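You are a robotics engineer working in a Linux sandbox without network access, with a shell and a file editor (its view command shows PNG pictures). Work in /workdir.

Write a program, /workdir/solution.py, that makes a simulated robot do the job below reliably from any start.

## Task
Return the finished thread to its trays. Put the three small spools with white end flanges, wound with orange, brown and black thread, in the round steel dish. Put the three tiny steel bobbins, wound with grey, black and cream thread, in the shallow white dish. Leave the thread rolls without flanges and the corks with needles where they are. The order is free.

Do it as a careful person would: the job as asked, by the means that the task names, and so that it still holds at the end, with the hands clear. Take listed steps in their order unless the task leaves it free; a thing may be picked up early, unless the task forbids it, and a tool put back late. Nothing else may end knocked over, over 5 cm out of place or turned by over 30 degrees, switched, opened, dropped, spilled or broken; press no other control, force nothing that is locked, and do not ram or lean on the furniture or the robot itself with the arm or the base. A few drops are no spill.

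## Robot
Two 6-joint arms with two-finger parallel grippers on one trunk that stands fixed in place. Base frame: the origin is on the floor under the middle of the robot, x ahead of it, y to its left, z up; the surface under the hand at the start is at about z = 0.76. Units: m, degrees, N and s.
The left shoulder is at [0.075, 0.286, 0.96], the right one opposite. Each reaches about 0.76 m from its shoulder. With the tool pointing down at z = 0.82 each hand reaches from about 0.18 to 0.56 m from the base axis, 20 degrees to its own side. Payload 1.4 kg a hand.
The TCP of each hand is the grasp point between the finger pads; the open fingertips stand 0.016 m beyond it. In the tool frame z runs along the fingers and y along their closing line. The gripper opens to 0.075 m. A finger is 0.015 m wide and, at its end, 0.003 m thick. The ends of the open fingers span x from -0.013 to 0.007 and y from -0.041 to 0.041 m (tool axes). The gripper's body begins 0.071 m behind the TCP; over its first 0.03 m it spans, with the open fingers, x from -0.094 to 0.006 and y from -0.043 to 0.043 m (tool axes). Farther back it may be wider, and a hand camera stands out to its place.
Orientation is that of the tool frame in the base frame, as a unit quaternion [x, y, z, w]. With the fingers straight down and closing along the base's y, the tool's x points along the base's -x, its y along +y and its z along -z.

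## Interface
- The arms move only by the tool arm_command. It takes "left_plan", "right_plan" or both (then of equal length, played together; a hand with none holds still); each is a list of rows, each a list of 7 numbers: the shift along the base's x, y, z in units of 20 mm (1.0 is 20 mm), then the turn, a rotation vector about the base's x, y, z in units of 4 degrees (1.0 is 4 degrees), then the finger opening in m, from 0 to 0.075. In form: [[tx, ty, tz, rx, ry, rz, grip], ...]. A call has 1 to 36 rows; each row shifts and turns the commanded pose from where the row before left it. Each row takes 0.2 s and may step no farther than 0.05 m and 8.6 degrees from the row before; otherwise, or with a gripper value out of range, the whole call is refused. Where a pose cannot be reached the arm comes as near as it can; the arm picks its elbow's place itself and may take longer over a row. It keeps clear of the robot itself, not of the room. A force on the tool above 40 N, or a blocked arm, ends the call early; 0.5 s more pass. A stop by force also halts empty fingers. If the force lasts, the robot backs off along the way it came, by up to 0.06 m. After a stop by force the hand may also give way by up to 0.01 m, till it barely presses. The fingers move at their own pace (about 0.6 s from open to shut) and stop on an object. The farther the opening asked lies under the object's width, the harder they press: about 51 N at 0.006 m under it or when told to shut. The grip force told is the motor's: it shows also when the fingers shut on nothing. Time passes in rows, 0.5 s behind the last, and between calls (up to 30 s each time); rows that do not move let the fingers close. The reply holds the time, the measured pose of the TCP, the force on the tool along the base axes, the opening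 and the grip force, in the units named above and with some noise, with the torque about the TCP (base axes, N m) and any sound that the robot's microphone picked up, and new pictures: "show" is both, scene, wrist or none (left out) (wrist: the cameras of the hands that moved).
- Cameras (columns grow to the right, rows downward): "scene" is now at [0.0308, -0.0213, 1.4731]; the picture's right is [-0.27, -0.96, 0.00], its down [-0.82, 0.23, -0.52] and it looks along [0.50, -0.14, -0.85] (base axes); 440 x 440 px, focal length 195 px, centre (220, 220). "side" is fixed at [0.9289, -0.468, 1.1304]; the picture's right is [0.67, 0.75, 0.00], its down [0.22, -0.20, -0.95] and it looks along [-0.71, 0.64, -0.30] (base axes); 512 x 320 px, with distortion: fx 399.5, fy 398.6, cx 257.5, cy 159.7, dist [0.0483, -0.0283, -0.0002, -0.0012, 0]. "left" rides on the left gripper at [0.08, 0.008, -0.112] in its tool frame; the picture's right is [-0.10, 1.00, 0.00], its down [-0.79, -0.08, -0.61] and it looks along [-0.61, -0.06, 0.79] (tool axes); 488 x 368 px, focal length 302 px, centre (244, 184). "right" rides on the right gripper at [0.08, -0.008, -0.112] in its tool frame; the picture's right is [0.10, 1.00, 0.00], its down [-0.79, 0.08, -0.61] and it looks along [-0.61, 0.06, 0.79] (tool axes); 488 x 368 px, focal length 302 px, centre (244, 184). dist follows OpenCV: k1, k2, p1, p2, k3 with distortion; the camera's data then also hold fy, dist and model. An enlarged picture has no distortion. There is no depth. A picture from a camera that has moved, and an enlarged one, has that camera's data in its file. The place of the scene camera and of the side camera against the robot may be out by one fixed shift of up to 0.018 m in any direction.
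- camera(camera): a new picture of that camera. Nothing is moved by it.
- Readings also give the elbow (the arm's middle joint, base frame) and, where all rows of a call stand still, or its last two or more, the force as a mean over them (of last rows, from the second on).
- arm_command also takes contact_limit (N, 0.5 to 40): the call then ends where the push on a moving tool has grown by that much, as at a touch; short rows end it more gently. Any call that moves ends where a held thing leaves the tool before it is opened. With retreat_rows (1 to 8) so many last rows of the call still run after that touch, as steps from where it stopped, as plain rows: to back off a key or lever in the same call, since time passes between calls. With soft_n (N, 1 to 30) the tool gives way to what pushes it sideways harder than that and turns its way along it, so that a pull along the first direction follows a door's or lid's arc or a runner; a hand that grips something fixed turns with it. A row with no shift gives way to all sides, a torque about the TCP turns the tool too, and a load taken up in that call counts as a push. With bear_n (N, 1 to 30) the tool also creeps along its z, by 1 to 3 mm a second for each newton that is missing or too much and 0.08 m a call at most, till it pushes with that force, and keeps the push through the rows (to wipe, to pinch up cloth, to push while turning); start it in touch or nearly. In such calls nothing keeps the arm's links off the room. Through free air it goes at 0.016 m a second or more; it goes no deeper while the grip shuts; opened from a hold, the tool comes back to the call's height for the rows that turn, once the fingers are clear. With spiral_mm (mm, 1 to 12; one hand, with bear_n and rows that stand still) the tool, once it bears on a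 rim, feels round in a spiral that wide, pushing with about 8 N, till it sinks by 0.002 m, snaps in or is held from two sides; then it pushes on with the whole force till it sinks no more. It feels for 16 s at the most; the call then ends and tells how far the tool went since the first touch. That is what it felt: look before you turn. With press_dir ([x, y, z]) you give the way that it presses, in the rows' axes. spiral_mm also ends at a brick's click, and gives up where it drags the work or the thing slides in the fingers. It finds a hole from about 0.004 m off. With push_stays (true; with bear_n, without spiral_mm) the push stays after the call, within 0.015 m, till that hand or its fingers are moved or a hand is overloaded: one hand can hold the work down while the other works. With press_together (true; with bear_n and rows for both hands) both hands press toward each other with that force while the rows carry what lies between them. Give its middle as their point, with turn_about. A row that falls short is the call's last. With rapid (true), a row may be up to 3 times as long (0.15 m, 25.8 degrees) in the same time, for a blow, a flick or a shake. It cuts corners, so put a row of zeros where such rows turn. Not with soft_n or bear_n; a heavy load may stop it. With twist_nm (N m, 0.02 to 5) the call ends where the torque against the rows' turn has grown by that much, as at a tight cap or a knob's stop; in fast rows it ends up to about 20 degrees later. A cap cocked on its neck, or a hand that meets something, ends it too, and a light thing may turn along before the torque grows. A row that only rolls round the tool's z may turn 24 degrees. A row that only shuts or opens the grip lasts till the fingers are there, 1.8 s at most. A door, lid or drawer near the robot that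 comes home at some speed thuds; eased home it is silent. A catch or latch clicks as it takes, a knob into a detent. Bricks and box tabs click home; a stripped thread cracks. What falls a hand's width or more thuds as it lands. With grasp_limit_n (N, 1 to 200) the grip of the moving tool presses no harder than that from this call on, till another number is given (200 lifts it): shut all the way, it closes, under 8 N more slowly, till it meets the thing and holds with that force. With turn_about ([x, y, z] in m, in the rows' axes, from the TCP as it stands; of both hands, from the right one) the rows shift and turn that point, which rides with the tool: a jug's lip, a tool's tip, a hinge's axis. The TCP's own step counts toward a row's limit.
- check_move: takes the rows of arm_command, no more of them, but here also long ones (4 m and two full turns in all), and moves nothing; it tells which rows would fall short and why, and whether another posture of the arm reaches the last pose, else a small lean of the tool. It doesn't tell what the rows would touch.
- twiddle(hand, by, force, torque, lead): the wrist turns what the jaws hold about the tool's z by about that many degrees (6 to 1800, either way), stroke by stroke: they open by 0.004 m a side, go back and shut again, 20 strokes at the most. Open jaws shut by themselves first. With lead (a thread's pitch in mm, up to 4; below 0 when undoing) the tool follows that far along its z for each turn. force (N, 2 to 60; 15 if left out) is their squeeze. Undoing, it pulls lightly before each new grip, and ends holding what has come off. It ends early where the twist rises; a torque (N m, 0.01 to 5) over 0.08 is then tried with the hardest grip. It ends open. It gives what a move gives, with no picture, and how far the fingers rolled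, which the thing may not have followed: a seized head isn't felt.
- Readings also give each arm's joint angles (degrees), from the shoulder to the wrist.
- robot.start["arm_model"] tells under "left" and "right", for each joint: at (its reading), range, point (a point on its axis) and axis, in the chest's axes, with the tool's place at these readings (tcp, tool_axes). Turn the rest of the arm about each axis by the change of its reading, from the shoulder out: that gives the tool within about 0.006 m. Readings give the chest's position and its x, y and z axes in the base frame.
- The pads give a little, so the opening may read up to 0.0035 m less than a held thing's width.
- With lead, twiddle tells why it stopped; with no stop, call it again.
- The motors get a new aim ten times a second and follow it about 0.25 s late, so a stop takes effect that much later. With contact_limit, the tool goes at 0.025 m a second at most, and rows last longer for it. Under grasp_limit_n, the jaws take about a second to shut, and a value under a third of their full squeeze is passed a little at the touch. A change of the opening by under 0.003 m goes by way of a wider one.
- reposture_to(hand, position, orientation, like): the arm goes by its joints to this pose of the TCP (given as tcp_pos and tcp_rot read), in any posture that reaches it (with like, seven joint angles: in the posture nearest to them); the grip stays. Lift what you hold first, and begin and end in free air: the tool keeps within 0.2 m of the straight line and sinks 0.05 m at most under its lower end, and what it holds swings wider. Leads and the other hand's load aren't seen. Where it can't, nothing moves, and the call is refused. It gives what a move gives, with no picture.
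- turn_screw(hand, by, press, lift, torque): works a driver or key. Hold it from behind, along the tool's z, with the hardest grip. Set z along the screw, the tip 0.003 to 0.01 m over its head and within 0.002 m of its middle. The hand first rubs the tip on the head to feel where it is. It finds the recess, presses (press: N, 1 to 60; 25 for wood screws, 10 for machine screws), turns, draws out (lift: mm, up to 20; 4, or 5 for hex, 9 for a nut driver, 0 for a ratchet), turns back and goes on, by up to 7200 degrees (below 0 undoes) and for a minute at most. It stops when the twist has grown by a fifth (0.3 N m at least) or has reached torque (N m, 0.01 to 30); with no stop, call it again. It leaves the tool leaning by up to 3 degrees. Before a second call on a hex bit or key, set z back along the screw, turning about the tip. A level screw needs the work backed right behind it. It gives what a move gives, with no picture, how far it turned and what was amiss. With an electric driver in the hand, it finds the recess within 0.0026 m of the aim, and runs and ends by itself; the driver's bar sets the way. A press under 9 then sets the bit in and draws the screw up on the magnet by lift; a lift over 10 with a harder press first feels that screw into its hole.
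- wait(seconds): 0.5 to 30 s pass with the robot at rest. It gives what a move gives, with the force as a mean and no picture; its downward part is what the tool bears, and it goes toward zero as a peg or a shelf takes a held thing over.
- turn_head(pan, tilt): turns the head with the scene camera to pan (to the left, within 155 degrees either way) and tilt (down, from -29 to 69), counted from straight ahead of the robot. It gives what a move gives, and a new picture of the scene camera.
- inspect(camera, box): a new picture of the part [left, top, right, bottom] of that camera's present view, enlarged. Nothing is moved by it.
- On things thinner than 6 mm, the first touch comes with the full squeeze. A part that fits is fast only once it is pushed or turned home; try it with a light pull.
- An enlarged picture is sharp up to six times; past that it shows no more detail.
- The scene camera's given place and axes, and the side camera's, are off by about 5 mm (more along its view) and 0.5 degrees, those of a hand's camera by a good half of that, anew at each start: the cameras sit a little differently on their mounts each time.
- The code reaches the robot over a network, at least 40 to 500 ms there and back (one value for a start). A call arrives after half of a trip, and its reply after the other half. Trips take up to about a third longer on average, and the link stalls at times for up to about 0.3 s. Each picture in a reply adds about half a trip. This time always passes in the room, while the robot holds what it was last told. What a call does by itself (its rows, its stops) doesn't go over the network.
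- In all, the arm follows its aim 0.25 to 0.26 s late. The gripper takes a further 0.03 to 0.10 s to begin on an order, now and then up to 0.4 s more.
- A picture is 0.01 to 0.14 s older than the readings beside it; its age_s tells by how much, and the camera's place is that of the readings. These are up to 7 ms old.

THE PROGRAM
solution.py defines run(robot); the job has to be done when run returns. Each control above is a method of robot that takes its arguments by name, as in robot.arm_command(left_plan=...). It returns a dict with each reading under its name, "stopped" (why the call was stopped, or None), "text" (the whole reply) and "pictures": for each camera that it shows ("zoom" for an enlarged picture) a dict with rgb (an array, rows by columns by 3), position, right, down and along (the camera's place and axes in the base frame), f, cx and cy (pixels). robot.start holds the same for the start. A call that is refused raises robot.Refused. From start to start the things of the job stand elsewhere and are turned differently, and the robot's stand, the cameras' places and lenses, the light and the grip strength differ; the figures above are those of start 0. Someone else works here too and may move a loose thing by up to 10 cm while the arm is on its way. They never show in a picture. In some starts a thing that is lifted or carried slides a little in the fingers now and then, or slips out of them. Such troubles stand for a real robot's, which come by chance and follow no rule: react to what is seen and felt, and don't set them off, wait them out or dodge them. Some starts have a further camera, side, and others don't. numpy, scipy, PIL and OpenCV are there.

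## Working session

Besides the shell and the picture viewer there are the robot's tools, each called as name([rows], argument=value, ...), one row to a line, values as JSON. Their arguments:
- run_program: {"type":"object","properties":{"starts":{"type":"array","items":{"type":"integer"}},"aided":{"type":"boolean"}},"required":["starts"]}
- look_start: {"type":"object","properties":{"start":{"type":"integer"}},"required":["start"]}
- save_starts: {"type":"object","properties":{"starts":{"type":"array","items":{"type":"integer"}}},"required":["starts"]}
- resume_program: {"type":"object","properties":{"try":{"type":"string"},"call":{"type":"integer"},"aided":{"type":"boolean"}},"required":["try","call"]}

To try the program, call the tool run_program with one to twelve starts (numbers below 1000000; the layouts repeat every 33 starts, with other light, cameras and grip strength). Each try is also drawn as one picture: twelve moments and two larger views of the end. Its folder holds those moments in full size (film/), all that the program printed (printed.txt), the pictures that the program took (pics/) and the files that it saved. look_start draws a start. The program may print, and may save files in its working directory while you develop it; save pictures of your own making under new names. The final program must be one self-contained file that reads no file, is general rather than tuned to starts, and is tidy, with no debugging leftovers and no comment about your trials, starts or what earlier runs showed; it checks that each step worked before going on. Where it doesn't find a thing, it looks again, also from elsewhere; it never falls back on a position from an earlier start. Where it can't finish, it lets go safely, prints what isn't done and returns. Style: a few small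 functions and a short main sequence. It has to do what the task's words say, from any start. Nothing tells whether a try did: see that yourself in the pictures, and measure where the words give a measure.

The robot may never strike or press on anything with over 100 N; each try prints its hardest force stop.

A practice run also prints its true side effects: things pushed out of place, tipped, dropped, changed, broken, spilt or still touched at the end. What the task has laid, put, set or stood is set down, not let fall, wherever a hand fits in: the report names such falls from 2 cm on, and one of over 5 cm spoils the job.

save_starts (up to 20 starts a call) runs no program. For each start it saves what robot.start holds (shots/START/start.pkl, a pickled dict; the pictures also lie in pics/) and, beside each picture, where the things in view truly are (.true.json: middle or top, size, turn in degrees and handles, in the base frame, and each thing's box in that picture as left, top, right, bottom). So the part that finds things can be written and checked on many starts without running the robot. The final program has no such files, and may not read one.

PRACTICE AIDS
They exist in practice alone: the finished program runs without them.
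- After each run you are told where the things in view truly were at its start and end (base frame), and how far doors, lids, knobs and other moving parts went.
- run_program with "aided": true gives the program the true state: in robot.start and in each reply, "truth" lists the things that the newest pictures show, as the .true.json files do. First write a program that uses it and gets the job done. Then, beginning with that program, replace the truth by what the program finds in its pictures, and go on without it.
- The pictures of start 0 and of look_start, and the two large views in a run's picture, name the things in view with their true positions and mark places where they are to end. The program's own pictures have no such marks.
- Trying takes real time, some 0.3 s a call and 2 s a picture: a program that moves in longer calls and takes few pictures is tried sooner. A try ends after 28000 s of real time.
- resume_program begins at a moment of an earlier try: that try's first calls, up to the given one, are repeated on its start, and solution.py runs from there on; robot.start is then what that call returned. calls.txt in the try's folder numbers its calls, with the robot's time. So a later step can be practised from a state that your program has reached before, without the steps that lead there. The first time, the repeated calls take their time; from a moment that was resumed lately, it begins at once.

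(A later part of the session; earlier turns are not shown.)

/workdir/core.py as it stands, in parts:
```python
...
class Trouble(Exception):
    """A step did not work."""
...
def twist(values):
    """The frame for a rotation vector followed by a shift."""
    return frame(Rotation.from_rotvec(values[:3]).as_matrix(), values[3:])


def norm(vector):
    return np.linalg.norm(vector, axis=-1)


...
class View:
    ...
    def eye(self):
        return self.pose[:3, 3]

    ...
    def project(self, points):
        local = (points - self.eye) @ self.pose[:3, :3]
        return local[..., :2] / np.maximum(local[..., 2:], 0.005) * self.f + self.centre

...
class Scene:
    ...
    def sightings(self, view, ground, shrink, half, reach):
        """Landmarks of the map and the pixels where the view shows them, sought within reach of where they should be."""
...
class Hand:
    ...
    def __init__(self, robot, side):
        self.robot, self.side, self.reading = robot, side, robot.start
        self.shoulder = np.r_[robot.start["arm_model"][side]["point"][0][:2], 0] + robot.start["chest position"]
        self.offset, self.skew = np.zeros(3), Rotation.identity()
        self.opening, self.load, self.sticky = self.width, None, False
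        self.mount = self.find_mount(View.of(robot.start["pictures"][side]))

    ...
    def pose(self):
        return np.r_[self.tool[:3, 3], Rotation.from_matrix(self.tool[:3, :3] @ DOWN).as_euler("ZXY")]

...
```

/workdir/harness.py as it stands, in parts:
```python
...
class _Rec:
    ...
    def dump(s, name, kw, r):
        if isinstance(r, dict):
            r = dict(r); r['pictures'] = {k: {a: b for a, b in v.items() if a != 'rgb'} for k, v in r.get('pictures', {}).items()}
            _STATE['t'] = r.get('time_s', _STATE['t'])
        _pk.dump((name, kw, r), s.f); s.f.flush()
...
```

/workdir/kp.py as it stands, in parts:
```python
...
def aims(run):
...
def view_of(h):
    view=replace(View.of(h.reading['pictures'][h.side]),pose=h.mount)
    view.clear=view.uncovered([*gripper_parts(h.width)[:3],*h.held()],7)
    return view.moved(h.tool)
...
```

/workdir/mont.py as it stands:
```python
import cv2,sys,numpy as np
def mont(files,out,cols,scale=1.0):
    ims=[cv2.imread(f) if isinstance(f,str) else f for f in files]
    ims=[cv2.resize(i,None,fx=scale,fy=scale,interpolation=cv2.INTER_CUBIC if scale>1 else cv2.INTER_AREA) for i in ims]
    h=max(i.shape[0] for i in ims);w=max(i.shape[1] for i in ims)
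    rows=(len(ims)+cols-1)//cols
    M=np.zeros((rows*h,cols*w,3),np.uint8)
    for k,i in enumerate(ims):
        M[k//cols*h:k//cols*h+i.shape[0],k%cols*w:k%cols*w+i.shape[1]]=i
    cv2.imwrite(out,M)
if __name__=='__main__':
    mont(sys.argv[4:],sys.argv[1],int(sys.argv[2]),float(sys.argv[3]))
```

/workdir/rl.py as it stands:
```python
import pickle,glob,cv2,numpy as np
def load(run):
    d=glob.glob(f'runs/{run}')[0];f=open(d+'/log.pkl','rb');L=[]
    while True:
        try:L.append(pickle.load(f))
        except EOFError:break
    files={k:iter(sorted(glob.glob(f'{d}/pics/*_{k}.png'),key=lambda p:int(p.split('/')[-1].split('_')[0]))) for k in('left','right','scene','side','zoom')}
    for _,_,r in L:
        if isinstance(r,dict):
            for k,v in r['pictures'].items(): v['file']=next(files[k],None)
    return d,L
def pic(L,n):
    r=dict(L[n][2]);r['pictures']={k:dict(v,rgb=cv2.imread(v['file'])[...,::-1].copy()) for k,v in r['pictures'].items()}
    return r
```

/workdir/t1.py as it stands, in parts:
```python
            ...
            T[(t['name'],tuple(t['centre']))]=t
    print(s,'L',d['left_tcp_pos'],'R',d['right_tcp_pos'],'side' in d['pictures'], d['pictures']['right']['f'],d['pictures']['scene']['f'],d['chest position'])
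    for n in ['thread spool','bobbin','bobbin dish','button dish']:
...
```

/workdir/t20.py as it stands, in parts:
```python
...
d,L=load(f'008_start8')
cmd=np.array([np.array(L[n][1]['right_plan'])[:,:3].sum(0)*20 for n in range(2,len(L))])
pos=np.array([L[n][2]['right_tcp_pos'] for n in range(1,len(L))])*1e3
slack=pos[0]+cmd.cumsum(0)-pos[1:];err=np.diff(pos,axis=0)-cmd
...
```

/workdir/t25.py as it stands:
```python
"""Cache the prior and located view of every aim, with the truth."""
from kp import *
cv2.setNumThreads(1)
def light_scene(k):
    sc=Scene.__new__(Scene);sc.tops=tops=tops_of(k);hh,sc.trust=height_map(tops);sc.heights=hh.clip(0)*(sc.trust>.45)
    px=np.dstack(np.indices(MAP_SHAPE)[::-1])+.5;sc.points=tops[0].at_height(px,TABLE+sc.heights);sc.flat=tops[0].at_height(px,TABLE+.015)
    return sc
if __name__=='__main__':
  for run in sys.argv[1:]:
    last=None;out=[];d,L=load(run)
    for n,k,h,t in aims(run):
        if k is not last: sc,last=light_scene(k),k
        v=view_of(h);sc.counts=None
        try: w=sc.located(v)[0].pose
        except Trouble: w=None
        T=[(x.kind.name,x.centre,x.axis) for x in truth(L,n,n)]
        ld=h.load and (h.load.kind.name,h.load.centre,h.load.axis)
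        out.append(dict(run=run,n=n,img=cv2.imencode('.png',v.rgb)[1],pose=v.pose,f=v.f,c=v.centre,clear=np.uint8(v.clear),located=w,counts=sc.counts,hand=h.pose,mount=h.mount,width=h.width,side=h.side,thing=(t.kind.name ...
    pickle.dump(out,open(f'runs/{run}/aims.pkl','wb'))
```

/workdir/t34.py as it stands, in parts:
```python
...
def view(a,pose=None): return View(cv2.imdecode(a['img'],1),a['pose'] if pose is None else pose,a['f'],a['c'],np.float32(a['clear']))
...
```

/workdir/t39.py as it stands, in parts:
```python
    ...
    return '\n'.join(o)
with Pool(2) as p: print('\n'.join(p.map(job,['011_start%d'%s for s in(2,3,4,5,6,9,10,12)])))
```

```bash
cd /workdir && sed -n '/^\[17[0-9] /,/^\[185/p' runs/017_start27/dev.txt | cut -c1-170 | head -16;  python - <<'E'
from kp import *
d,L=load('017_start27')
for n in range(178,185):
    r=L[n][2];print(n,r['time_s'],np.array(L[n][1].get('left_plan',[[0]*7])).sum(0)[:3]*20,np.array(r['left_tcp_pos'])*1e3,r['left_force'],r['left_joint angles'],[(t['name'],np.array(t['centre'])*1e3) for t in r.get('truth',[]) if t['name']=='bobbin'])
d,L=load('017_start31')
for n in range(194,200):
    r=L[n][2];print(n,r['time_s'],len(L[n][1].get('right_plan',[])),np.array(L[n][1].get('right_plan',[[0]*7])).sum(0)[:6]*np.repeat([20,4],3),np.array(r['right_tcp_pos'])*1e3,r['right_joint angles'])
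print(L[0][2]['arm_model']['right'])
E
grep -E "GRASP|RELEASE|TROUBLE" runs/017_start31/dev.txt | tail -14; grep -E "GRASP|RELEASE|TROUBLE" runs/017_start11/dev.txt | tail -5; grep -h NOTE runs/017_*/dev.txt | sed 's/.*(row [0-9]*: //' | cut -d';' -f1 | sort | uniq -c
```

```text
[171 340s] SCENE (40, 58) st[452.7 130.6  21. ]U 0.76 | wh[588.8 110.2  12. ]U 0.74 | sp[380.   -3.3  17. ]174/0 14.14 | sp[420.6 125.5  31. ]78/0 13.19 | sp[456.2  92.7 
[171 340s] GRASP left [487.5 -98.4  18.4 -74.    0.6 -33.9] open 35 cost 4.8
[171 340s]   shift z134 [0. 0. 0.] F [-3.7, -0.1, -1.1]
[174 366s]   look [110, 122, 143] off [-10.4   3.3  -3.1] skew [0.  2.1 4.4] at [482.3 -96.6  84.7 -74.7  -1.2 -31.7]
[174 366s]   fit bobbin [ 1.  -1.6 -0. ] 0.88 0.80
[176 371s]   look [92, 80, 99] off [-10.    3.2  -3. ] skew [0.  2.3 4.3] at [ 489.  -100.7   57.1  -74.2    0.4  -33.9]
[176 371s]   fit bobbin [ 0.5 -2.   0. ] 0.89 0.82
[178 377s]   shift z41 [-1.1  0.7  1.6] F [-4.5, 3.0, -0.1]
[179 378s]   look [59, 64, 82] off [-16.2  15.8   5.8] skew [1.6 1.9 5.8] at [480.5 -87.3  51.7 -72.5   1.3 -32.5]
[179 378s]   fit bobbin [-2.2 -0.5  0. ] 0.88 0.61
[180 382s]   shift z39 [1.1 0.2 2. ] F [-4.2, 3.8, -0.5]
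[182 387s]   shift z18 [ 2.4 -2.1  9.1] F [-7.3, 5.9, 4.1]
[182 387s] TROUBLE the fingers do not get down to the bobbin
[183 390s]   shift z57 [ -6.1   5.9 -25.2] F [4.3, -2.5, -0.1]
[202 404s] SCENE (40, 58) st[452.6 130.4  21. ]U 0.76 | wh[588.8 110.1  12. ]U 0.73 | sp[380.   -3.6  17. ]173/0 15.32 | sp[420.5 125.5  31. ]78/0 14.08 | sp[456.4  92.7 
[202 404s] GRASP right [ 525.  -105.8   18.6  -85.7   -0.    11.1] open 26 cost 0.7
178 377.1 [-1.1  0.6 -3.3] [ 496.7 -103.   805.8] [-4.5, 3.0, -0.1] [39.8, 64.4, 0.0, 49.1, 36.9, 71.2, -34.3] [('bobbin', array([ 527., -106.,  770.])), ('bobbin', array([ 491., -104.,  770.])), ('bobbin', array([586., 130., 774.]))]
179 377.9 [0. 0. 0.] [ 496.7 -103.1  805.9] [-3.3, 1.5, 0.0] [39.8, 64.4, 0.0, 49.1, 36.9, 71.2, -34.2] [('bobbin', array([ 527., -106.,  770.])), ('bobbin', array([ 491., -104.,  770.])), ('bobbin', array([586., 130., 774.]))]
180 381.9 [  4.6 -11.8 -12.6] [ 502.4 -114.7  795.3] [-4.2, 3.8, -0.5] [40.3, 69.2, 0.0, 42.0, 38.6, 71.4, -33.7] [('bobbin', array([ 527., -106.,  770.])), ('bobbin', array([ 491., -104.,  770.])), ('bobbin', array([586., 130., 774.]))]
181 384.8 [ -0.9  -0.1 -22.8] [ 504.2 -117.   782.3] [4.8, -1.7, 2.8] [40.4, 69.8, 0.0, 44.4, 34.7, 71.4, -33.5] [('bobbin', array([ 527., -106.,  770.])), ('bobbin', array([ 491., -104.,  770.])), ('bobbin', array([586., 130., 774.]))]
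182 387.4 [-2.7  2.2 -9.8] [ 503.9 -116.9  781.6] [-7.3, 5.9, 4.1] [40.3, 68.6, 0.0, 47.1, 32.3, 71.1, -33.5] [('bobbin', array([ 527., -106.,  770.])), ('bobbin', array([ 491., -104.,  770.])), ('bobbin', array([586., 130., 774.]))]
183 390.5 [-1.1 -0.3 30. ] [ 496.7 -111.3  786.4] [4.3, -2.5, -0.1] [40.5, 67.6, 0.0, 47.2, 35.4, 71.6, -33.6] [('bobbin', array([ 527., -106.,  770.])), ('bobbin', array([ 491., -104.,  770.])), ('bobbin', array([586., 130., 774.]))]
184 398.0 [-152.7  464.9   97.8] [344.5 350.9 888.7] [-0.5, -0.1, 0.1] [-9.2, 14.5, 0.0, 108.9, 54.7, 87.8, -14.7] [('bobbin', array([ 527., -106.,  770.])), ('bobbin', array([ 491., -104.,  770.])), ('bobbin', array([586., 130., 774.]))]
194 451.8 11 [ -0.1  -0.3 -19.2  -0.    0.    0. ] [ 526.2 -102.3  776.6] [15.6, 62.4, 0.0, 58.1, 59.5, 82.4, 98.6]
195 454.9 3 [0. 0. 0. 0. 0. 0.] [ 527.4 -101.9  777.6] [15.6, 62.4, 0.0, 57.8, 59.5, 82.3, 98.6]
196 459.5 16 [-0.   0.  56.9 -0.   0.   0. ] [ 526.4 -102.2  832.5] [15.6, 58.7, 0.0, 52.3, 69.1, 82.3, 98.7]
197 461.4 36 [ 70.1 176.8   1.8 -21.5 -12.4 199.6] [507.7 -92.  834.1] [18.1, 71.7, 0.0, 26.4, 87.7, 84.5, 79.9]
198 462.4 12 [ 7.8 19.6  0.2  3.2 -3.2 22.7] [506.  -90.4 834.9] [18.4, 72.3, 0.0, 25.0, 88.3, 84.7, 77.2]
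199 463.6 12 [-2.8 -0.6 30.  -0.   0.   0. ] [503.5 -91.1 834.7] [18.4, 71.5, 0.0, 26.8, 87.7, 84.6, 77.2]
{'at': [28.26, 11.02, 0.0, 88.48, 79.31, 90.3, 28.21], 'range': [[-148.0, 173.0], [-88.0, 118.0], [0.0, 0.0], [2.0, 175.0], [-88.0, 88.0], [2.0, 178.0], [-118.0, 118.0]], 'point': [[0.06, -0.3, -0.0409], [0.0776, -0.2905, 0.0], [0.0776, -0.2905, 0.0], [0.1221, -0.2666, 0.2591], [0.3436, -0.1475, 0.2779], [0.3798, -0.1281, 0.2047], [0.3457, -0.1466, 0.1686]], 'axis': [[0.0, 0.0, 1.0], [-0.4735, 0.8808, 0.0], [0.0, 0.0, 0.0], [-0.4735, 0.8808, 0.0], [-0.4735, 0.8808, 0.0], [-0.8806, -0.4734, -0.0208], [0.0208, 0.0052, -0.9998]], 'slides': [False, False, False, False, False, False, False], 'tcp': [0.3045, -0.146, 0.0367], 'tool_axes': [[-0.9998, -0.0007, -0.0208], [-0.0008, 1.0, 0.0052], [0.0208, 0.0052, -0.9998]]}
[103 214s] GRASP left [521.1  -2.9  20.9  -4.   -5.  -27.7] open 51 cost 1.2
[112 256s] RELEASE steel dish [416.8 128.7  43.7  38.7   6.8 -20.1] cost 1.0
[143 307s] GRASP right [ 487.9 -105.6   18.7  -74.9    0.3  -19.7] open 26 cost 1.4
[154 356s] RELEASE white dish [567.3  93.7  33.8 -71.9  35.7   5.3] cost 2.0
[185 408s] GRASP right [ 524.9 -111.7   18.6  -85.8    0.1    9.7] open 28 cost 0.6
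[195 455s] RELEASE white dish [602.7  85.5  33.2 131.1 -43.5  -6. ] cost 3.3
[198 462s] TROUBLE the right arm does not get there
[219 475s] RELEASE white dish [600.6  83.7  32.9 134.4 -40.8  -0.4] cost 3.4
[251 544s] GRASP left [407.5 -99.6  18.6 -51.7   0.  -21.7] open 39 cost 4.7
[256 576s] TROUBLE the bobbin is not where it was
[294 613s] GRASP right [ 412.3 -106.7   18.   106.5    0.    -0.3] open 38 cost 3.1
[304 661s] RELEASE white dish [565.   94.2  38.4 -64.5  36.8   2.4] cost 3.4
[307 670s] TROUBLE the right arm does not get there
[328 682s] RELEASE white dish [564.9  91.9  38.2 -65.7  37.1   0.9] cost 3.5
[203 452s] RELEASE white dish [576.   90.8  33.3 -62.2  39.7  -2.5] cost 2.9
[234 501s] GRASP right [ 523.8 -105.9   18.6  -86.7    0.1   10.2] open 28 cost 0.6
[244 543s] RELEASE white dish [588.5 122.3  33.3 117.7 -48.  -17.9] cost 4.8
[247 557s] TROUBLE the right arm does not get there
[267 575s] RELEASE white dish [588.4 122.7  33.7 120.  -46.6 -17.3] cost 4.8
     19 joint 4 at its end (1 is at the shoulder)
      1 the arm can't take that pose from this posture
      1 the arm is stretched
      1 the arm would meet the robot's body
```

```bash
cd /workdir && cat > t43.py <<'E'
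"""Landmark fixes of each approach, all from the first look's prior."""
from t25 import *
from multiprocessing import Pool
import os
def make(k,loss_prior):
    def resected(view, points, pixels, tolerance):
        local = (points - view.eye) @ view.pose[:3, :3]
        ok, turn, shift, kept = cv2.solvePnPRansac(local, (pixels - view.centre) / view.f, np.eye(3), None, iterationsCount=3000, reprojectionError=tolerance / view.f, confidence=0.9999, flags=cv2.SOLVEPNP_AP3P)
        if not ok or len(kept) < 10: raise Trouble("x")
        placed=lambda x: replace(view, pose=view.pose @ twist(x))
        misses=lambda x,kept: np.r_[(placed(x).project(points[kept]) - pixels[kept]).ravel(), np.tile(np.r_[x[:3] / 0.1, x[3:] / 0.02],k)]
        x = least_squares(misses, np.zeros(6), args=(kept.ravel(),), x_scale=0.01).x
        x = least_squares(misses, x, args=(slice(None),), loss="cauchy", f_scale=tolerance / 3, x_scale=0.01).x
        return placed(x), np.sum(norm(placed(x).project(points) - pixels) < tolerance)
    return resected
def job(run):
    last=None;o=[]
    for n,k,h,t in aims(run):
        if h.load: continue
        if k is not last: sc,last=light_scene(k),k;first=h.offset,h.skew;o.append([])
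        h.offset,h.skew=first;v=view_of(h);r={}
        try:s1=sc.sightings(v,sc.flat,2,10,35)
        except Trouble: continue
        for name,ks,anch in(('old',(1,1,1),0),('a',(30,4,4),1),('b',(100,16,16),1)):
            try:
                w,c1=make(ks[0],0)(v,*s1,8)
                w,c2=make(ks[1],0)(v if anch else w,*sc.sightings(w,sc.points,1,11,12),3)
                w,c3=make(ks[2],0)(v if anch else w,*sc.sightings(w,sc.points,1,9,4),2)
                r[name]=((w.pose@np.linalg.inv(h.mount))[:3,3]-h.reading[h.side+'_tcp_pos'])*1e3,(c1,c2,c3)
            except Trouble: r[name]=np.full(3,np.nan),(0,0,0)
        o[-1].append((run,n,t.kind.name,r))
    return o
if __name__=='__main__':
    if not os.path.exists('v/r43.pkl'):
        with Pool(2) as p: R=sum(p.map(job,[f.split('/')[1] for f in sorted(glob.glob('runs/017_*/aims.pkl'))]+['011_start%d'%s for s in(2,3,4,6,9,10)],1),[])
        pickle.dump(R,open('v/r43.pkl','wb'))
    R=pickle.load(open('v/r43.pkl','rb'))
    for m in('old','a','b'):
        E=[]
        for ap in R:
            if len(ap)==3:
                P=np.array([l[3][m][0] for l in ap]);med=np.nanmedian(P,0)
                E+=[(norm(p-med),*l[3][m][1],i) for i,(p,l) in enumerate(zip(P,ap))]
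                if np.nanmax(norm(P-med))>5: print('   ',m,ap[0][:3],[(p.round().tolist(),int(l[3][m][1][1])) for p,l in zip(P,ap)])
        E=np.array(E)
        for lo,hi in((10,30),(30,45),(45,70),(70,999)):
            e=E[(E[:,2]>=lo)&(E[:,2]<hi),0];print(m,lo,len(e),np.nanpercentile(e,[50,90,100]))
E
time python t43.py
```

```text
    old ('017_start11', 150, 'bobbin') [([-8.0, -8.0, 2.0], 169), ([-9.0, -7.0, 3.0], 85), ([-16.0, -3.0, 10.0], 32)]
    old ('017_start11', 193, 'bobbin') [([-2.0, -7.0, -3.0], 158), ([-9.0, 12.0, 22.0], 31), ([-9.0, 4.0, 10.0], 45)]
    old ('017_start12', 112, 'spool') [([-3.0, 7.0, 1.0], 133), ([-3.0, 8.0, 1.0], 85), ([-7.0, 6.0, 7.0], 42)]
    old ('017_start13', 25, 'spool') [([9.0, -2.0, -4.0], 173), ([6.0, 3.0, 5.0], 42), ([5.0, 2.0, 4.0], 41)]
    old ('017_start13', 233, 'bobbin') [([12.0, -9.0, -3.0], 43), ([12.0, -8.0, 6.0], 13), ([15.0, -9.0, 1.0], 19)]
    old ('017_start27', 91, 'spool') [([-7.0, -2.0, -1.0], 174), ([-8.0, -2.0, -0.0], 114), ([-13.0, -3.0, 4.0], 53)]
    old ('017_start27', 133, 'bobbin') [([-9.0, 1.0, -2.0], 156), ([-12.0, 1.0, -2.0], 51), ([-13.0, 5.0, 5.0], 40)]
    old ('017_start27', 174, 'bobbin') [([-10.0, 3.0, -3.0], 122), ([-9.0, 3.0, -3.0], 73), ([-15.0, 14.0, 3.0], 61)]
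    old ('017_start31', 66, 'spool') [([-1.0, 2.0, -4.0], 184), ([-6.0, 2.0, -0.0], 78), ([-7.0, 2.0, -0.0], 66)]
    old ('017_start31', 106, 'spool') [([-1.0, 1.0, -5.0], 131), ([-8.0, 0.0, -2.0], 46), ([-3.0, 0.0, -5.0], 58)]
    old ('017_start31', 146, 'bobbin') [([-2.0, -4.0, -1.0], 107), ([-1.0, -5.0, -2.0], 74), ([-2.0, 14.0, 11.0], 32)]
    old ('017_start31', 297, 'bobbin') [([-4.0, -6.0, -1.0], 45), ([-18.0, 3.0, 20.0], 7), ([-6.0, -7.0, -1.0], 15)]
    old ('011_start2', 142, 'bobbin') [([-1.0, -5.0, 4.0], 56), ([-0.0, -4.0, 13.0], 21), ([3.0, -4.0, 4.0], 16)]
    old ('011_start2', 261, 'bobbin') [([4.0, -11.0, 5.0], 15), ([3.0, 2.0, -7.0], 12), ([nan, nan, nan], 0)]
    old ('011_start9', 25, 'spool') [([-0.0, 24.0, -4.0], 63), ([7.0, 22.0, -7.0], 55), ([7.0, 22.0, -9.0], 64)]
    old ('011_start9', 235, 'bobbin') [([8.0, 14.0, -14.0], 106), ([-1.0, 31.0, 1.0], 79), ([4.0, 47.0, -0.0], 52)]
    old ('011_start9', 276, 'bobbin') [([-1.0, -8.0, 1.0], 68), ([-1.0, -6.0, 1.0], 19), ([1.0, -12.0, 8.0], 14)]
    old ('011_start10', 147, 'bobbin') [([9.0, 17.0, -12.0], 92), ([16.0, 26.0, -2.0], 64), ([7.0, 25.0, -9.0], 57)]
old 10 14 [2.5 8.8 8.9]
old 30 31 [ 1.1  8.3 21.7]
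old 45 45 [ 0.9  6.5 16.2]
old 70 196 [ 0.6  1.8 21.9]
    a ('017_start11', 150, 'bobbin') [([-8.0, -8.0, 2.0], 173), ([-9.0, -6.0, 4.0], 78), ([-16.0, -3.0, 10.0], 34)]
    a ('017_start11', 193, 'bobbin') [([-2.0, -7.0, -3.0], 160), ([-9.0, 11.0, 22.0], 29), ([-6.0, 4.0, 9.0], 47)]
    a ('017_start13', 25, 'spool') [([9.0, -3.0, -4.0], 173), ([5.0, 3.0, 7.0], 43), ([6.0, 0.0, 3.0], 42)]
    a ('017_start22', 174, 'bobbin') [([9.0, -4.0, -5.0], 164), ([14.0, -2.0, 0.0], 75), ([8.0, -5.0, -5.0], 70)]
    a ('017_start27', 174, 'bobbin') [([-10.0, 3.0, -3.0], 127), ([-10.0, 3.0, -4.0], 75), ([-13.0, 10.0, 0.0], 56)]
    a ('017_start31', 146, 'bobbin') [([-2.0, -4.0, -0.0], 102), ([-1.0, -5.0, -2.0], 50), ([-1.0, 14.0, 11.0], 33)]
    a ('011_start9', 235, 'bobbin') [([8.0, 14.0, -14.0], 117), ([4.0, 30.0, -1.0], 76), ([-3.0, 46.0, 1.0], 61)]
    a ('011_start9', 276, 'bobbin') [([-1.0, -8.0, 1.0], 63), ([-5.0, -12.0, 5.0], 16), ([-0.0, -7.0, 1.0], 19)]
    a ('011_start10', 147, 'bobbin') [([9.0, 16.0, -12.0], 86), ([9.0, 20.0, -9.0], 76), ([6.0, 27.0, -8.0], 57)]
a 10 15 [ 1.9  5.6 15.1]
a 30 23 [ 0.8  4.6 20.7]
a 45 55 [ 1.   4.1 17.5]
a 70 195 [ 0.6  1.7 20.9]
    b ('017_start11', 150, 'bobbin') [([-8.0, -8.0, 2.0], 171), ([-8.0, -7.0, 3.0], 98), ([-19.0, -2.0, 11.0], 34)]
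    b ('017_start11', 193, 'bobbin') [([-3.0, -7.0, -3.0], 161), ([-5.0, 6.0, 12.0], 49), ([-6.0, 5.0, 9.0], 49)]
    b ('017_start12', 112, 'spool') [([-3.0, 7.0, 0.0], 135), ([-3.0, 8.0, 1.0], 97), ([-6.0, 8.0, 5.0], 49)]
    b ('017_start13', 25, 'spool') [([9.0, -3.0, -3.0], 178), ([5.0, 3.0, 5.0], 44), ([6.0, 1.0, 3.0], 40)]
    b ('017_start27', 133, 'bobbin') [([-9.0, 1.0, -2.0], 153), ([-18.0, 2.0, 1.0], 60), ([-14.0, 5.0, 1.0], 45)]
    b ('017_start27', 174, 'bobbin') [([-10.0, 3.0, -3.0], 118), ([-10.0, 3.0, -4.0], 80), ([-14.0, 10.0, 0.0], 59)]
    b ('017_start31', 146, 'bobbin') [([-2.0, -4.0, -0.0], 116), ([-1.0, -5.0, -2.0], 55), ([-1.0, 10.0, 8.0], 29)]
    b ('017_start31', 297, 'bobbin') [([-4.0, -7.0, -2.0], 42), ([-4.0, -6.0, -2.0], 23), ([-4.0, -10.0, 6.0], 12)]
    b ('011_start9', 235, 'bobbin') [([8.0, 14.0, -14.0], 109), ([6.0, 28.0, -3.0], 69), ([2.0, 45.0, 3.0], 63)]
    b ('011_start10', 147, 'bobbin') [([7.0, 16.0, -8.0], 89), ([10.0, 19.0, -9.0], 83), ([7.0, 26.0, -7.0], 53)]
b 10 14 [ 1.5  6.8 16.1]
b 30 17 [ 0.8  3.  14.7]
b 45 58 [ 0.8  3.6 18.1]
b 70 198 [ 0.6  1.6 18.1]
real	4m49.532s
user	9m7.633s
sys	0m2.467s
```

```bash
cd /workdir && wc -l core.py harness.py && sed -n 1,420p core.py
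```

```text
  971 core.py
   56 harness.py
 1027 total
"""Put the flanged spools in the steel dish and the bobbins in the white dish.

Each round the head looks at the table from two sides, which gives a height map and the things on it.
One reel is then carried over; the hand finds its true place by matching its camera against that map.
"""
from contextlib import suppress
from dataclasses import dataclass, replace
from functools import cached_property

import cv2
import numpy as np
from scipy import ndimage
from scipy.optimize import least_squares
from scipy.spatial.transform import Rotation

TABLE = 0.76
UP = np.array([0.0, 0.0, 1.0])
DOWN = np.diag([-1.0, 1.0, -1.0])
COUNT = 3
ROUNDS = 22
TRIES = 5
DETOUR = 10
FAINT, LIKELY, CERTAIN = 5.3, 6.7, 9.5
OUTLOOKS = ((40, 58), (-40, 58), (55, 66), (-55, 66))
PIXEL = 0.0008
VOXEL = 0.002
MAP_CORNER = np.array([0.75, 0.38])
MAP_SHAPE = (740, 950)
WRIST = np.array([-0.044, 0, -0.1664])
WIGGLE = np.array([(-0.0017, 0.0022, -0.0065), (0, 1, 0.3)])
FULL, NEAR, FAR = (0, 360), (-90, 90), (70, 290)

# A finger in tool axes, y counted from its pad: its edge as the hand's camera sees it,
# and its cross sections as (z, x of its back, thickness).
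FINGER_EDGE = np.array([(6, 15.5, -31.4), (6, 7.6, -12.9), (6, 2.3, 15.1),
                        (4.9, 0.4, 16), (-7.5, 0.4, 16), (-36.1, 0.4, -24.3)]) / 1000
FINGER_SECTIONS = np.array([(-62, -94, 22), (-47, -94, 22), (-32, -48, 16), (-13, -28, 8), (16, -7.5, 3)]) / 1000


class Trouble(Exception):
    """A step did not work."""


# ---------------------------------------------------------------- geometry

def frame(rotation=np.eye(3), position=(0, 0, 0)):
    pose = np.eye(4)
    pose[:3, :3], pose[:3, 3] = rotation, position
    return pose


def twist(values):
    """The frame for a rotation vector followed by a shift."""
    return frame(Rotation.from_rotvec(values[:3]).as_matrix(), values[3:])


def norm(vector):
    return np.linalg.norm(vector, axis=-1)


def unit(vector):
    return vector / (norm(vector)[..., None] + 1e-12)


def segments(line):
    """The points of a line as pairs of segment ends."""
    return np.repeat(line, 2, axis=0)[1:-1]


def best_of(score, spread, tries=300, rounds=8):
    """The values, within about spread of zero, that score best. score takes many rows of values at once."""
    rng = np.random.default_rng(0)
    elite = np.zeros((1, len(spread)))
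    for step in np.geomspace(1, 0.04, rounds):
        values = np.r_[elite, rng.choice(elite, tries) + step * rng.normal(0, spread, (tries, len(spread)))]
        scores = score(values)
        elite = values[np.argsort(-scores)[:tries // 25]]
    return elite[0], scores.max()


def attitude(pose):
    """The tool's axes for a pose (x, y, z, yaw, lean, pitch); with all angles zero the fingers point down."""
    return Rotation.from_euler("ZXY", pose[..., 3:]).as_matrix() @ DOWN


def carried(pose, points):
    """Where points given in tool axes are at a pose."""
    return pose[..., None, :3] + points @ np.swapaxes(attitude(pose), -1, -2)


def raised(pose, height):
    return pose + np.multiply.outer(height, np.eye(6)[2])


def backed(pose, distance):
    """The pose drawn upward along the finger pads."""
    upward = -attitude(pose * [1, 1, 1, 1, 1, 0])[..., 2]
    return pose + distance * upward @ np.eye(3, 6)


# ---------------------------------------------------------------- the things

@dataclass(frozen=True)
class Kind:
    """A round thing. rings are its edges as (radius, place along the axis, arc in sight), likeness the least agreement
    that they have with a hand's picture. A reel has the radius of its thread, a dish the (radius, height) of its floor."""
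    name: str
    radius: float
    length: float
    rings: tuple
    likeness: float = 0.0
    thread: float = 0.0
    floor: tuple = ()

    @cached_property
    def strokes(self):
        lines = []
        for radius, place, arc in self.rings:
            turn = np.radians(np.linspace(*arc, 3 + int(np.ptp(arc) * radius ** 0.5 * 0.9)))
            lines.append(np.c_[radius * np.cos(turn), radius * np.sin(turn), np.full(len(turn), place)])
        for y in (-self.thread, self.thread) if self.thread else ():
            lines.append(np.linspace([0, y, -0.4 * self.length], [0, y, 0.3 * self.length], 2 + int(self.length / 0.004)))
        return np.concatenate([segments(line) for line in lines])


SPOOL = Kind("spool", 0.017, 0.0495, likeness=0.34, thread=0.0158, rings=(
    (0.0163, 0.0247, FULL), (0.0035, 0.0247, FULL), (0.0166, 0.0195, NEAR), (0.015, -0.020, NEAR), (0.0167, -0.0241, NEAR)))
BOBBIN = Kind("bobbin", 0.0104, 0.011, likeness=0.42, thread=0.009, rings=(
    (0.0103, 0.0053, FULL), (0.0027, 0.0053, FULL), (0.0104, -0.005, NEAR)))
STEEL_DISH = Kind("steel dish", 0.075, 0.042, likeness=0.26, floor=(0.062, 0.014), rings=((0.0752, 0.020, FULL),))
WHITE_DISH = Kind("white dish", 0.055, 0.024, likeness=0.36, floor=(0.030, 0.0085), rings=(
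    (0.0545, 0.0115, FULL), (0.0305, -0.005, FAR)))
BARE_TABLE = Kind("table", 0.04, 0, floor=(0.04, 0), rings=())
HOME = {SPOOL: STEEL_DISH, BOBBIN: WHITE_DISH}


@dataclass(eq=False)
class Thing:
    kind: Kind
    centre: np.ndarray
    axis: np.ndarray
    score: float = 0.0

    def outline(self, eye):
        """Segments along the edges that show from eye."""
        sight = eye - self.centre
        axis = self.axis * np.copysign(1, np.sum(self.axis * sight, axis=-1, keepdims=True))
        aside = unit(np.cross(axis, sight))
        return self.centre[..., None, :] + self.kind.strokes @ np.stack([np.cross(aside, axis), aside, axis], axis=-2)

    def extent(self, direction):
        """How far the thing reaches from its centre in a direction."""
        along = np.abs(np.sum(self.axis * direction, axis=-1)).clip(0, 1)
        return along * self.kind.length / 2 + np.sqrt(1 - along ** 2) * self.kind.radius

    def covers(self, points, margin):
        along = (points - self.centre) @ self.axis
        across = norm(points - self.centre - along[..., None] * self.axis)
        return (np.abs(along) < self.kind.length / 2 + margin) & (across < self.kind.radius + margin)

    def surface(self, step):
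        """Points all over a reel, or over the inside of a dish."""
        radius, half = self.kind.radius, self.kind.length / 2
        profile = [(0, -half), (radius, -half), (radius, half), (0, half)]
        if self.kind.floor:
            floor = np.array(self.kind.floor) - [0, half]
            profile = [floor, (radius - 0.002, half), (radius, half)]
        rings = []
        for r, z in subdivided(np.array(profile), step):
            turn = np.linspace(0, 2 * np.pi, int(2 * np.pi * r / step) + 1, endpoint=False)
            rings.append(np.c_[np.full(len(turn), z), r * np.cos(turn), r * np.sin(turn)])
        return self.centre + np.concatenate(rings) @ [self.axis, *np.linalg.svd([self.axis])[2][1:]]


def subdivided(line, step):
    parts = [np.linspace(a, b, int(norm(b - a) / step) + 1, endpoint=False) for a, b in zip(line, line[1:])]
    return np.concatenate(parts + [line[-1:]])


# ---------------------------------------------------------------- pictures

def blur(image, sigma):
    return cv2.GaussianBlur(image, (0, 0), sigma)


def sample(image, pixels):
    grid = np.float32(pixels - 0.5).reshape(-1, pixels.shape[-2], 2)
    return cv2.remap(image, grid, None, cv2.INTER_CUBIC).reshape(pixels.shape[:-1] + image.shape[2:])


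def texture(rgb):
    """Fine detail at even contrast, whatever the exposure."""
    grey = np.log(rgb.mean(axis=2, dtype=np.float32) + 20)
    detail = blur(grey, 0.8) - blur(grey, 3)
    return detail / np.sqrt(blur(detail ** 2, 3) + 0.015 ** 2)


@dataclass
class View:
    rgb: np.ndarray
    pose: np.ndarray
    f: float
    centre: np.ndarray
    clear: np.ndarray = None

    @staticmethod
    def of(picture):
        axes = np.column_stack([picture["right"], picture["down"], picture["along"]])
        return View(picture["rgb"], frame(axes, picture["position"]), picture["f"], np.array([picture["cx"], picture["cy"]]))

    @property
    def eye(self):
        return self.pose[:3, 3]

    @cached_property
    def edges(self):
        """Sharp edges by their doubled angle, so that it does not matter which side is the lighter."""
        image = blur(np.log(np.float32(self.rgb) + 40), 0.6)
        gx, gy = cv2.Scharr(image, -1, 1, 0) / 32, cv2.Scharr(image, -1, 0, 1) / 32
        power = (gx ** 2 + gy ** 2).mean(axis=2)
        field = np.dstack([(gy ** 2 - gx ** 2).mean(axis=2), (-2 * gx * gy).mean(axis=2)])
        field /= (power + blur(power, 2) + 0.015 ** 2)[..., None] / 2
        return field - blur(field, 5)

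    def moved(self, change):
        return replace(self, pose=change @ self.pose)

    def shrunk(self, factor):
        rgb, clear = (cv2.resize(image, None, fx=1 / factor, fy=1 / factor, interpolation=cv2.INTER_AREA)
                      for image in (self.rgb, self.clear))
        return View(rgb, self.pose, self.f / factor, self.centre / factor, clear)

    def project(self, points):
        local = (points - self.eye) @ self.pose[:3, :3]
        return local[..., :2] / np.maximum(local[..., 2:], 0.005) * self.f + self.centre

    def at_height(self, pixels, z):
        rays = (pixels - self.centre) / self.f @ self.pose[:3, :2].T + self.pose[:3, 2]
        return self.eye + rays * ((z - self.eye[2]) / rays[..., 2])[..., None]

    def uncovered(self, bodies, margin):
        """Which pixels are more than margin away from the silhouettes of these sets of points."""
        mask = np.ones(self.rgb.shape[:2], np.float32)
        for points in bodies:
            cv2.fillConvexPoly(mask, cv2.convexHull(np.int32(self.project(points))), 0)
        return cv2.erode(mask, np.ones((2 * margin + 1,) * 2))

    def drawn(self, strokes):
        """Where segments lie in the picture, and their doubled directions weighted by length."""
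        ends = self.project(strokes)
        first, last = ends[..., 0::2, :], ends[..., 1::2, :]
        dx, dy = np.moveaxis(last - first, -1, 0)
        length = np.sqrt(dx * dx + dy * dy) + 1e-9
        weight = 1 / (length * length.sum(axis=-1, keepdims=True))
        return (first + last) / 2, np.stack([(dx * dx - dy * dy) * weight, 2 * dx * dy * weight], axis=-1)

    def evidence(self, strokes):
        """The edges under the segments, and the segments' directions weighted by how much of them is in clear sight."""
        pixels, directions = self.drawn(strokes)
        if self.clear is not None:
            directions *= sample(self.clear, pixels)[..., None]
            directions /= np.sqrt(norm(directions).sum(axis=-1) + 0.001)[..., None, None]
        return sample(self.edges, pixels), directions

    def agreement(self, strokes):
        return np.multiply(*self.evidence(strokes)).sum(axis=(-1, -2))

    def support(self, thing):
        """How well a thing's outline agrees in the direction where it agrees least."""
        edges, directions = self.evidence(thing.outline(self.eye))
        weights = np.c_[directions, -directions].clip(0)
        return np.min(np.sum(edges * unit(directions), axis=1) @ weights / (weights.sum(axis=0) + 0.001))


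def top_view(tiles):
    """Join pictures taken from one place into one that looks straight down on the table."""
    eye = tiles[0].eye
    top = View(None, frame([[0, -1, 0], [-1, 0, 0], [0, 0, -1]], eye),
               (eye[2] - TABLE) / PIXEL, (MAP_CORNER - eye[:2])[::-1] / PIXEL)
    corners = np.float32([[200, 200], [700, 200], [700, 600], [200, 600]])
    total = np.zeros(MAP_SHAPE + (4,), np.float32)
    for tile in tiles:
        seen = np.float32(tile.project(top.at_height(corners, TABLE)))
        warp = cv2.getPerspectiveTransform(seen - 0.5, corners - 0.5)
        fade = np.sqrt(np.outer(*map(np.hanning, tile.rgb.shape[:2])))[..., None]
        total += cv2.warpPerspective(np.float32(np.dstack([tile.rgb * fade, fade])), warp, MAP_SHAPE[::-1], flags=cv2.INTER_CUBIC)
    top.rgb = np.uint8(np.clip(total[..., :3] / np.maximum(total[..., 3:], 0.001), 0, 255))
    return top


def height_map(tops):
    """Height over the table for each pixel of the first view, and how well the views agree there."""
    first, second = (texture(top.rgb) for top in tops)
    levels = np.arange(-0.010, 0.090, 0.002)
    baseline = (tops[0].eye - tops[1].eye)[1::-1] / PIXEL
    heights, best, total = np.zeros((3,) + MAP_SHAPE, np.float32)
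    for level in levels:
        shift = baseline * level / (tops[0].eye[2] - TABLE - level)
        other = cv2.warpAffine(second, np.c_[np.eye(2), shift], MAP_SHAPE[::-1], flags=cv2.INTER_LANCZOS4)
        match = blur(first * other, 2.5) / (blur(first ** 2 + other ** 2, 2.5) / 2 + 0.1)
        match = (2 * match + blur(match, 8)) / 3
        heights[match > best] = level
        best, total = np.maximum(best, match), total + match
    return cv2.medianBlur(heights, 5), np.minimum(best, best - total / len(levels) + 0.2)


# ---------------------------------------------------------------- finding things

def resting(kind, xy):
    """The ways in which a thing can rest on the table at xy."""
    turns = np.radians(np.arange(0, 180, 7.5)) if kind.thread else []
    lying = [Thing(kind, np.r_[xy, TABLE + kind.radius], np.array([np.cos(t), np.sin(t), 0])) for t in turns]
    return lying + [Thing(kind, np.r_[xy, TABLE + kind.length / 2], UP)]


def stencil(thing, view, pad):
    pixels, directions = view.drawn(thing.outline(view.eye))
    cols, rows = np.rint(pixels - view.project(thing.centre) + pad).astype(int).T
    image = np.zeros((2 * pad + 1, 2 * pad + 1, 2), np.float32)
    np.add.at(image, (rows, cols), directions)
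    image = blur(image, 1)
    return image / np.linalg.norm(image)


def candidates(kind, top, count, allowed=np.ones(MAP_SHAPE), block=190):
    """The places in a top view that look most like the outline of this kind."""
    pad = int((kind.radius + kind.length / 2) / PIXEL) + 12
    edges = np.pad(top.edges, ((pad, pad), (pad, pad), (0, 0)))
    found = []
    for row in range(0, MAP_SHAPE[0], block):
        for col in range(0, MAP_SHAPE[1], block):
            window = edges[row:row + block + 2 * pad, col:col + block + 2 * pad]
            poses = resting(kind, top.at_height(np.array([col, row]) + block / 2, TABLE)[:2])
            scores = np.array([cv2.matchTemplate(window, stencil(pose, top, pad), cv2.TM_CCORR) for pose in poses])
            best = scores.max(axis=0) * allowed[row:row + block, col:col + block]
            for r, c in np.argwhere((best == ndimage.maximum_filter(best, 11)) & (best > 0)):
                pose = poses[scores[:, r, c].argmax()]
                centre = top.at_height(np.array([col + c, row + r]) + 0.5, pose.centre[2])
                found.append(replace(pose, centre=centre, score=best[r, c]))
    return sorted(found, key=lambda thing: -thing.score)[:count]


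def fitted(thing, views, shift, depth, turn, tries, pivot=None):
    """The thing shifted and turned, by about these amounts, till its outline lies best on the edges in the views."""
    axes = np.array([[1, 0, 0], [0, 1, 0], unit(views[0].eye - thing.centre)]) * [[shift], [shift], [depth]]
    lever = np.zeros(3) if pivot is None else thing.centre - pivot

    def varied(x):
        spin = turn * x[..., 3:]
        return replace(thing, centre=thing.centre + x[..., :3] @ axes + np.cross(spin, lever), axis=unit(thing.axis + np.cross(spin, thing.axis)))

    def score(x):
        return np.mean([view.agreement(varied(x).outline(view.eye)) for view in views], axis=0) - 0.01 * norm(x) ** 2

    best, value = best_of(score, np.ones(6), tries, 8 + tries // 400)
    return replace(varied(best), score=value)


def find_dish(kind, tops, depth=0.0002):
    dish = max((fitted(guess, tops, 0.002, depth, 0, 500) for guess in candidates(kind, tops[0], 4)), key=lambda thing: thing.score)
    if dish.score < 0.25:
        raise Trouble(f"the {kind.name} is not in sight")
    return dish


def align_pair(tops, pans):
    """Corrections for both head poses, from the error of the mount that makes matching rays meet."""
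    sift = cv2.SIFT_create(3000)
    images = [np.uint8(np.clip(128 + 50 * texture(top.rgb), 0, 255)) for top in tops]
    (keys_a, looks_a), (keys_b, looks_b) = (sift.detectAndCompute(image, None) for image in images)
    good = [m for m, other in cv2.BFMatcher().knnMatch(looks_a, looks_b, 2) if m.distance < 0.7 * other.distance]
    if len(good) < 20:
        raise Trouble("the head's two views do not match")
    pixels = np.array([(keys_a[m.queryIdx].pt, keys_b[m.trainIdx].pt) for m in good]) + 0.5
    pixels = pixels[norm(pixels[:, 0] - pixels[:, 1]) < 80]
    heads = [twist([0, 0, np.radians(pan), *top.eye]) for top, pan in zip(tops, pans)]

    def corrections(mount):
        return [head @ twist([*mount[:2], 0, *mount[2:], 0]) @ np.linalg.inv(head) for head in heads]

    def misses(mount):
        a, b = (tops[i].moved(change).at_height(pixels[:, i], TABLE) for i, change in enumerate(corrections(mount)))
        gap = (a - b) / PIXEL
        return np.r_[gap[:, 0], np.median(gap[:, 1]), mount / 0.05]

    mount = np.zeros(4)
    for loss in ("soft_l1", "cauchy"):
        mount = least_squares(misses, mount, loss=loss, f_scale=0.5, x_scale=0.01).x
    return corrections(mount)


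def level_pair(tops):
    """Corrections that give the white dish its known size and stand it on the table."""
    centres = [find_dish(WHITE_DISH, [top], depth=0.02).centre for top in tops]
    z = np.mean(centres, axis=0)[2]
    sideways = [top.at_height(top.project(centre), z)[1] for top, centre in zip(tops, centres)]
    return [frame(position=[0, np.mean(sideways) - y, TABLE + WHITE_DISH.length / 2 - z]) for y in sideways]


class Head:
    def __init__(self, robot):
        self.robot, self.corrections, self.earliest = robot, {}, {}

    def tiles(self, pan, tilt):
        """Enlarged pictures that cover the table in front of the robot."""
        whole = View.of(self.robot.turn_head(pan=pan, tilt=tilt)["pictures"]["scene"])
        size, side = len(whole.rgb), int(whole.f * 0.48)
        spots = whole.project(np.mgrid[0.2:0.73:20j, -0.33:0.35:25j, TABLE:TABLE:1j].reshape(3, -1).T).clip(0, size)
        cells, counts = np.unique((spots - spots.min(axis=0)) // (0.88 * side), axis=0, return_counts=True)
        corners = (spots.min(axis=0) + (0.88 * cells[counts > 3] - 0.06) * side).clip(0, size - side).astype(int).tolist()
        replies = [self.robot.inspect(camera="scene", box=[x, y, x + side, y + side]) for x, y in corners]
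        return [View.of(reply["pictures"]["zoom"]) for reply in replies]

    def survey(self, pan, tilt):
        sides = self.tiles(pan, tilt), self.tiles(-pan, tilt)

        def tops(changes):
            return [top_view([tile.moved(change) for tile in tiles]) for tiles, change in zip(sides, changes)]

        if (pan, tilt) not in self.corrections:
```

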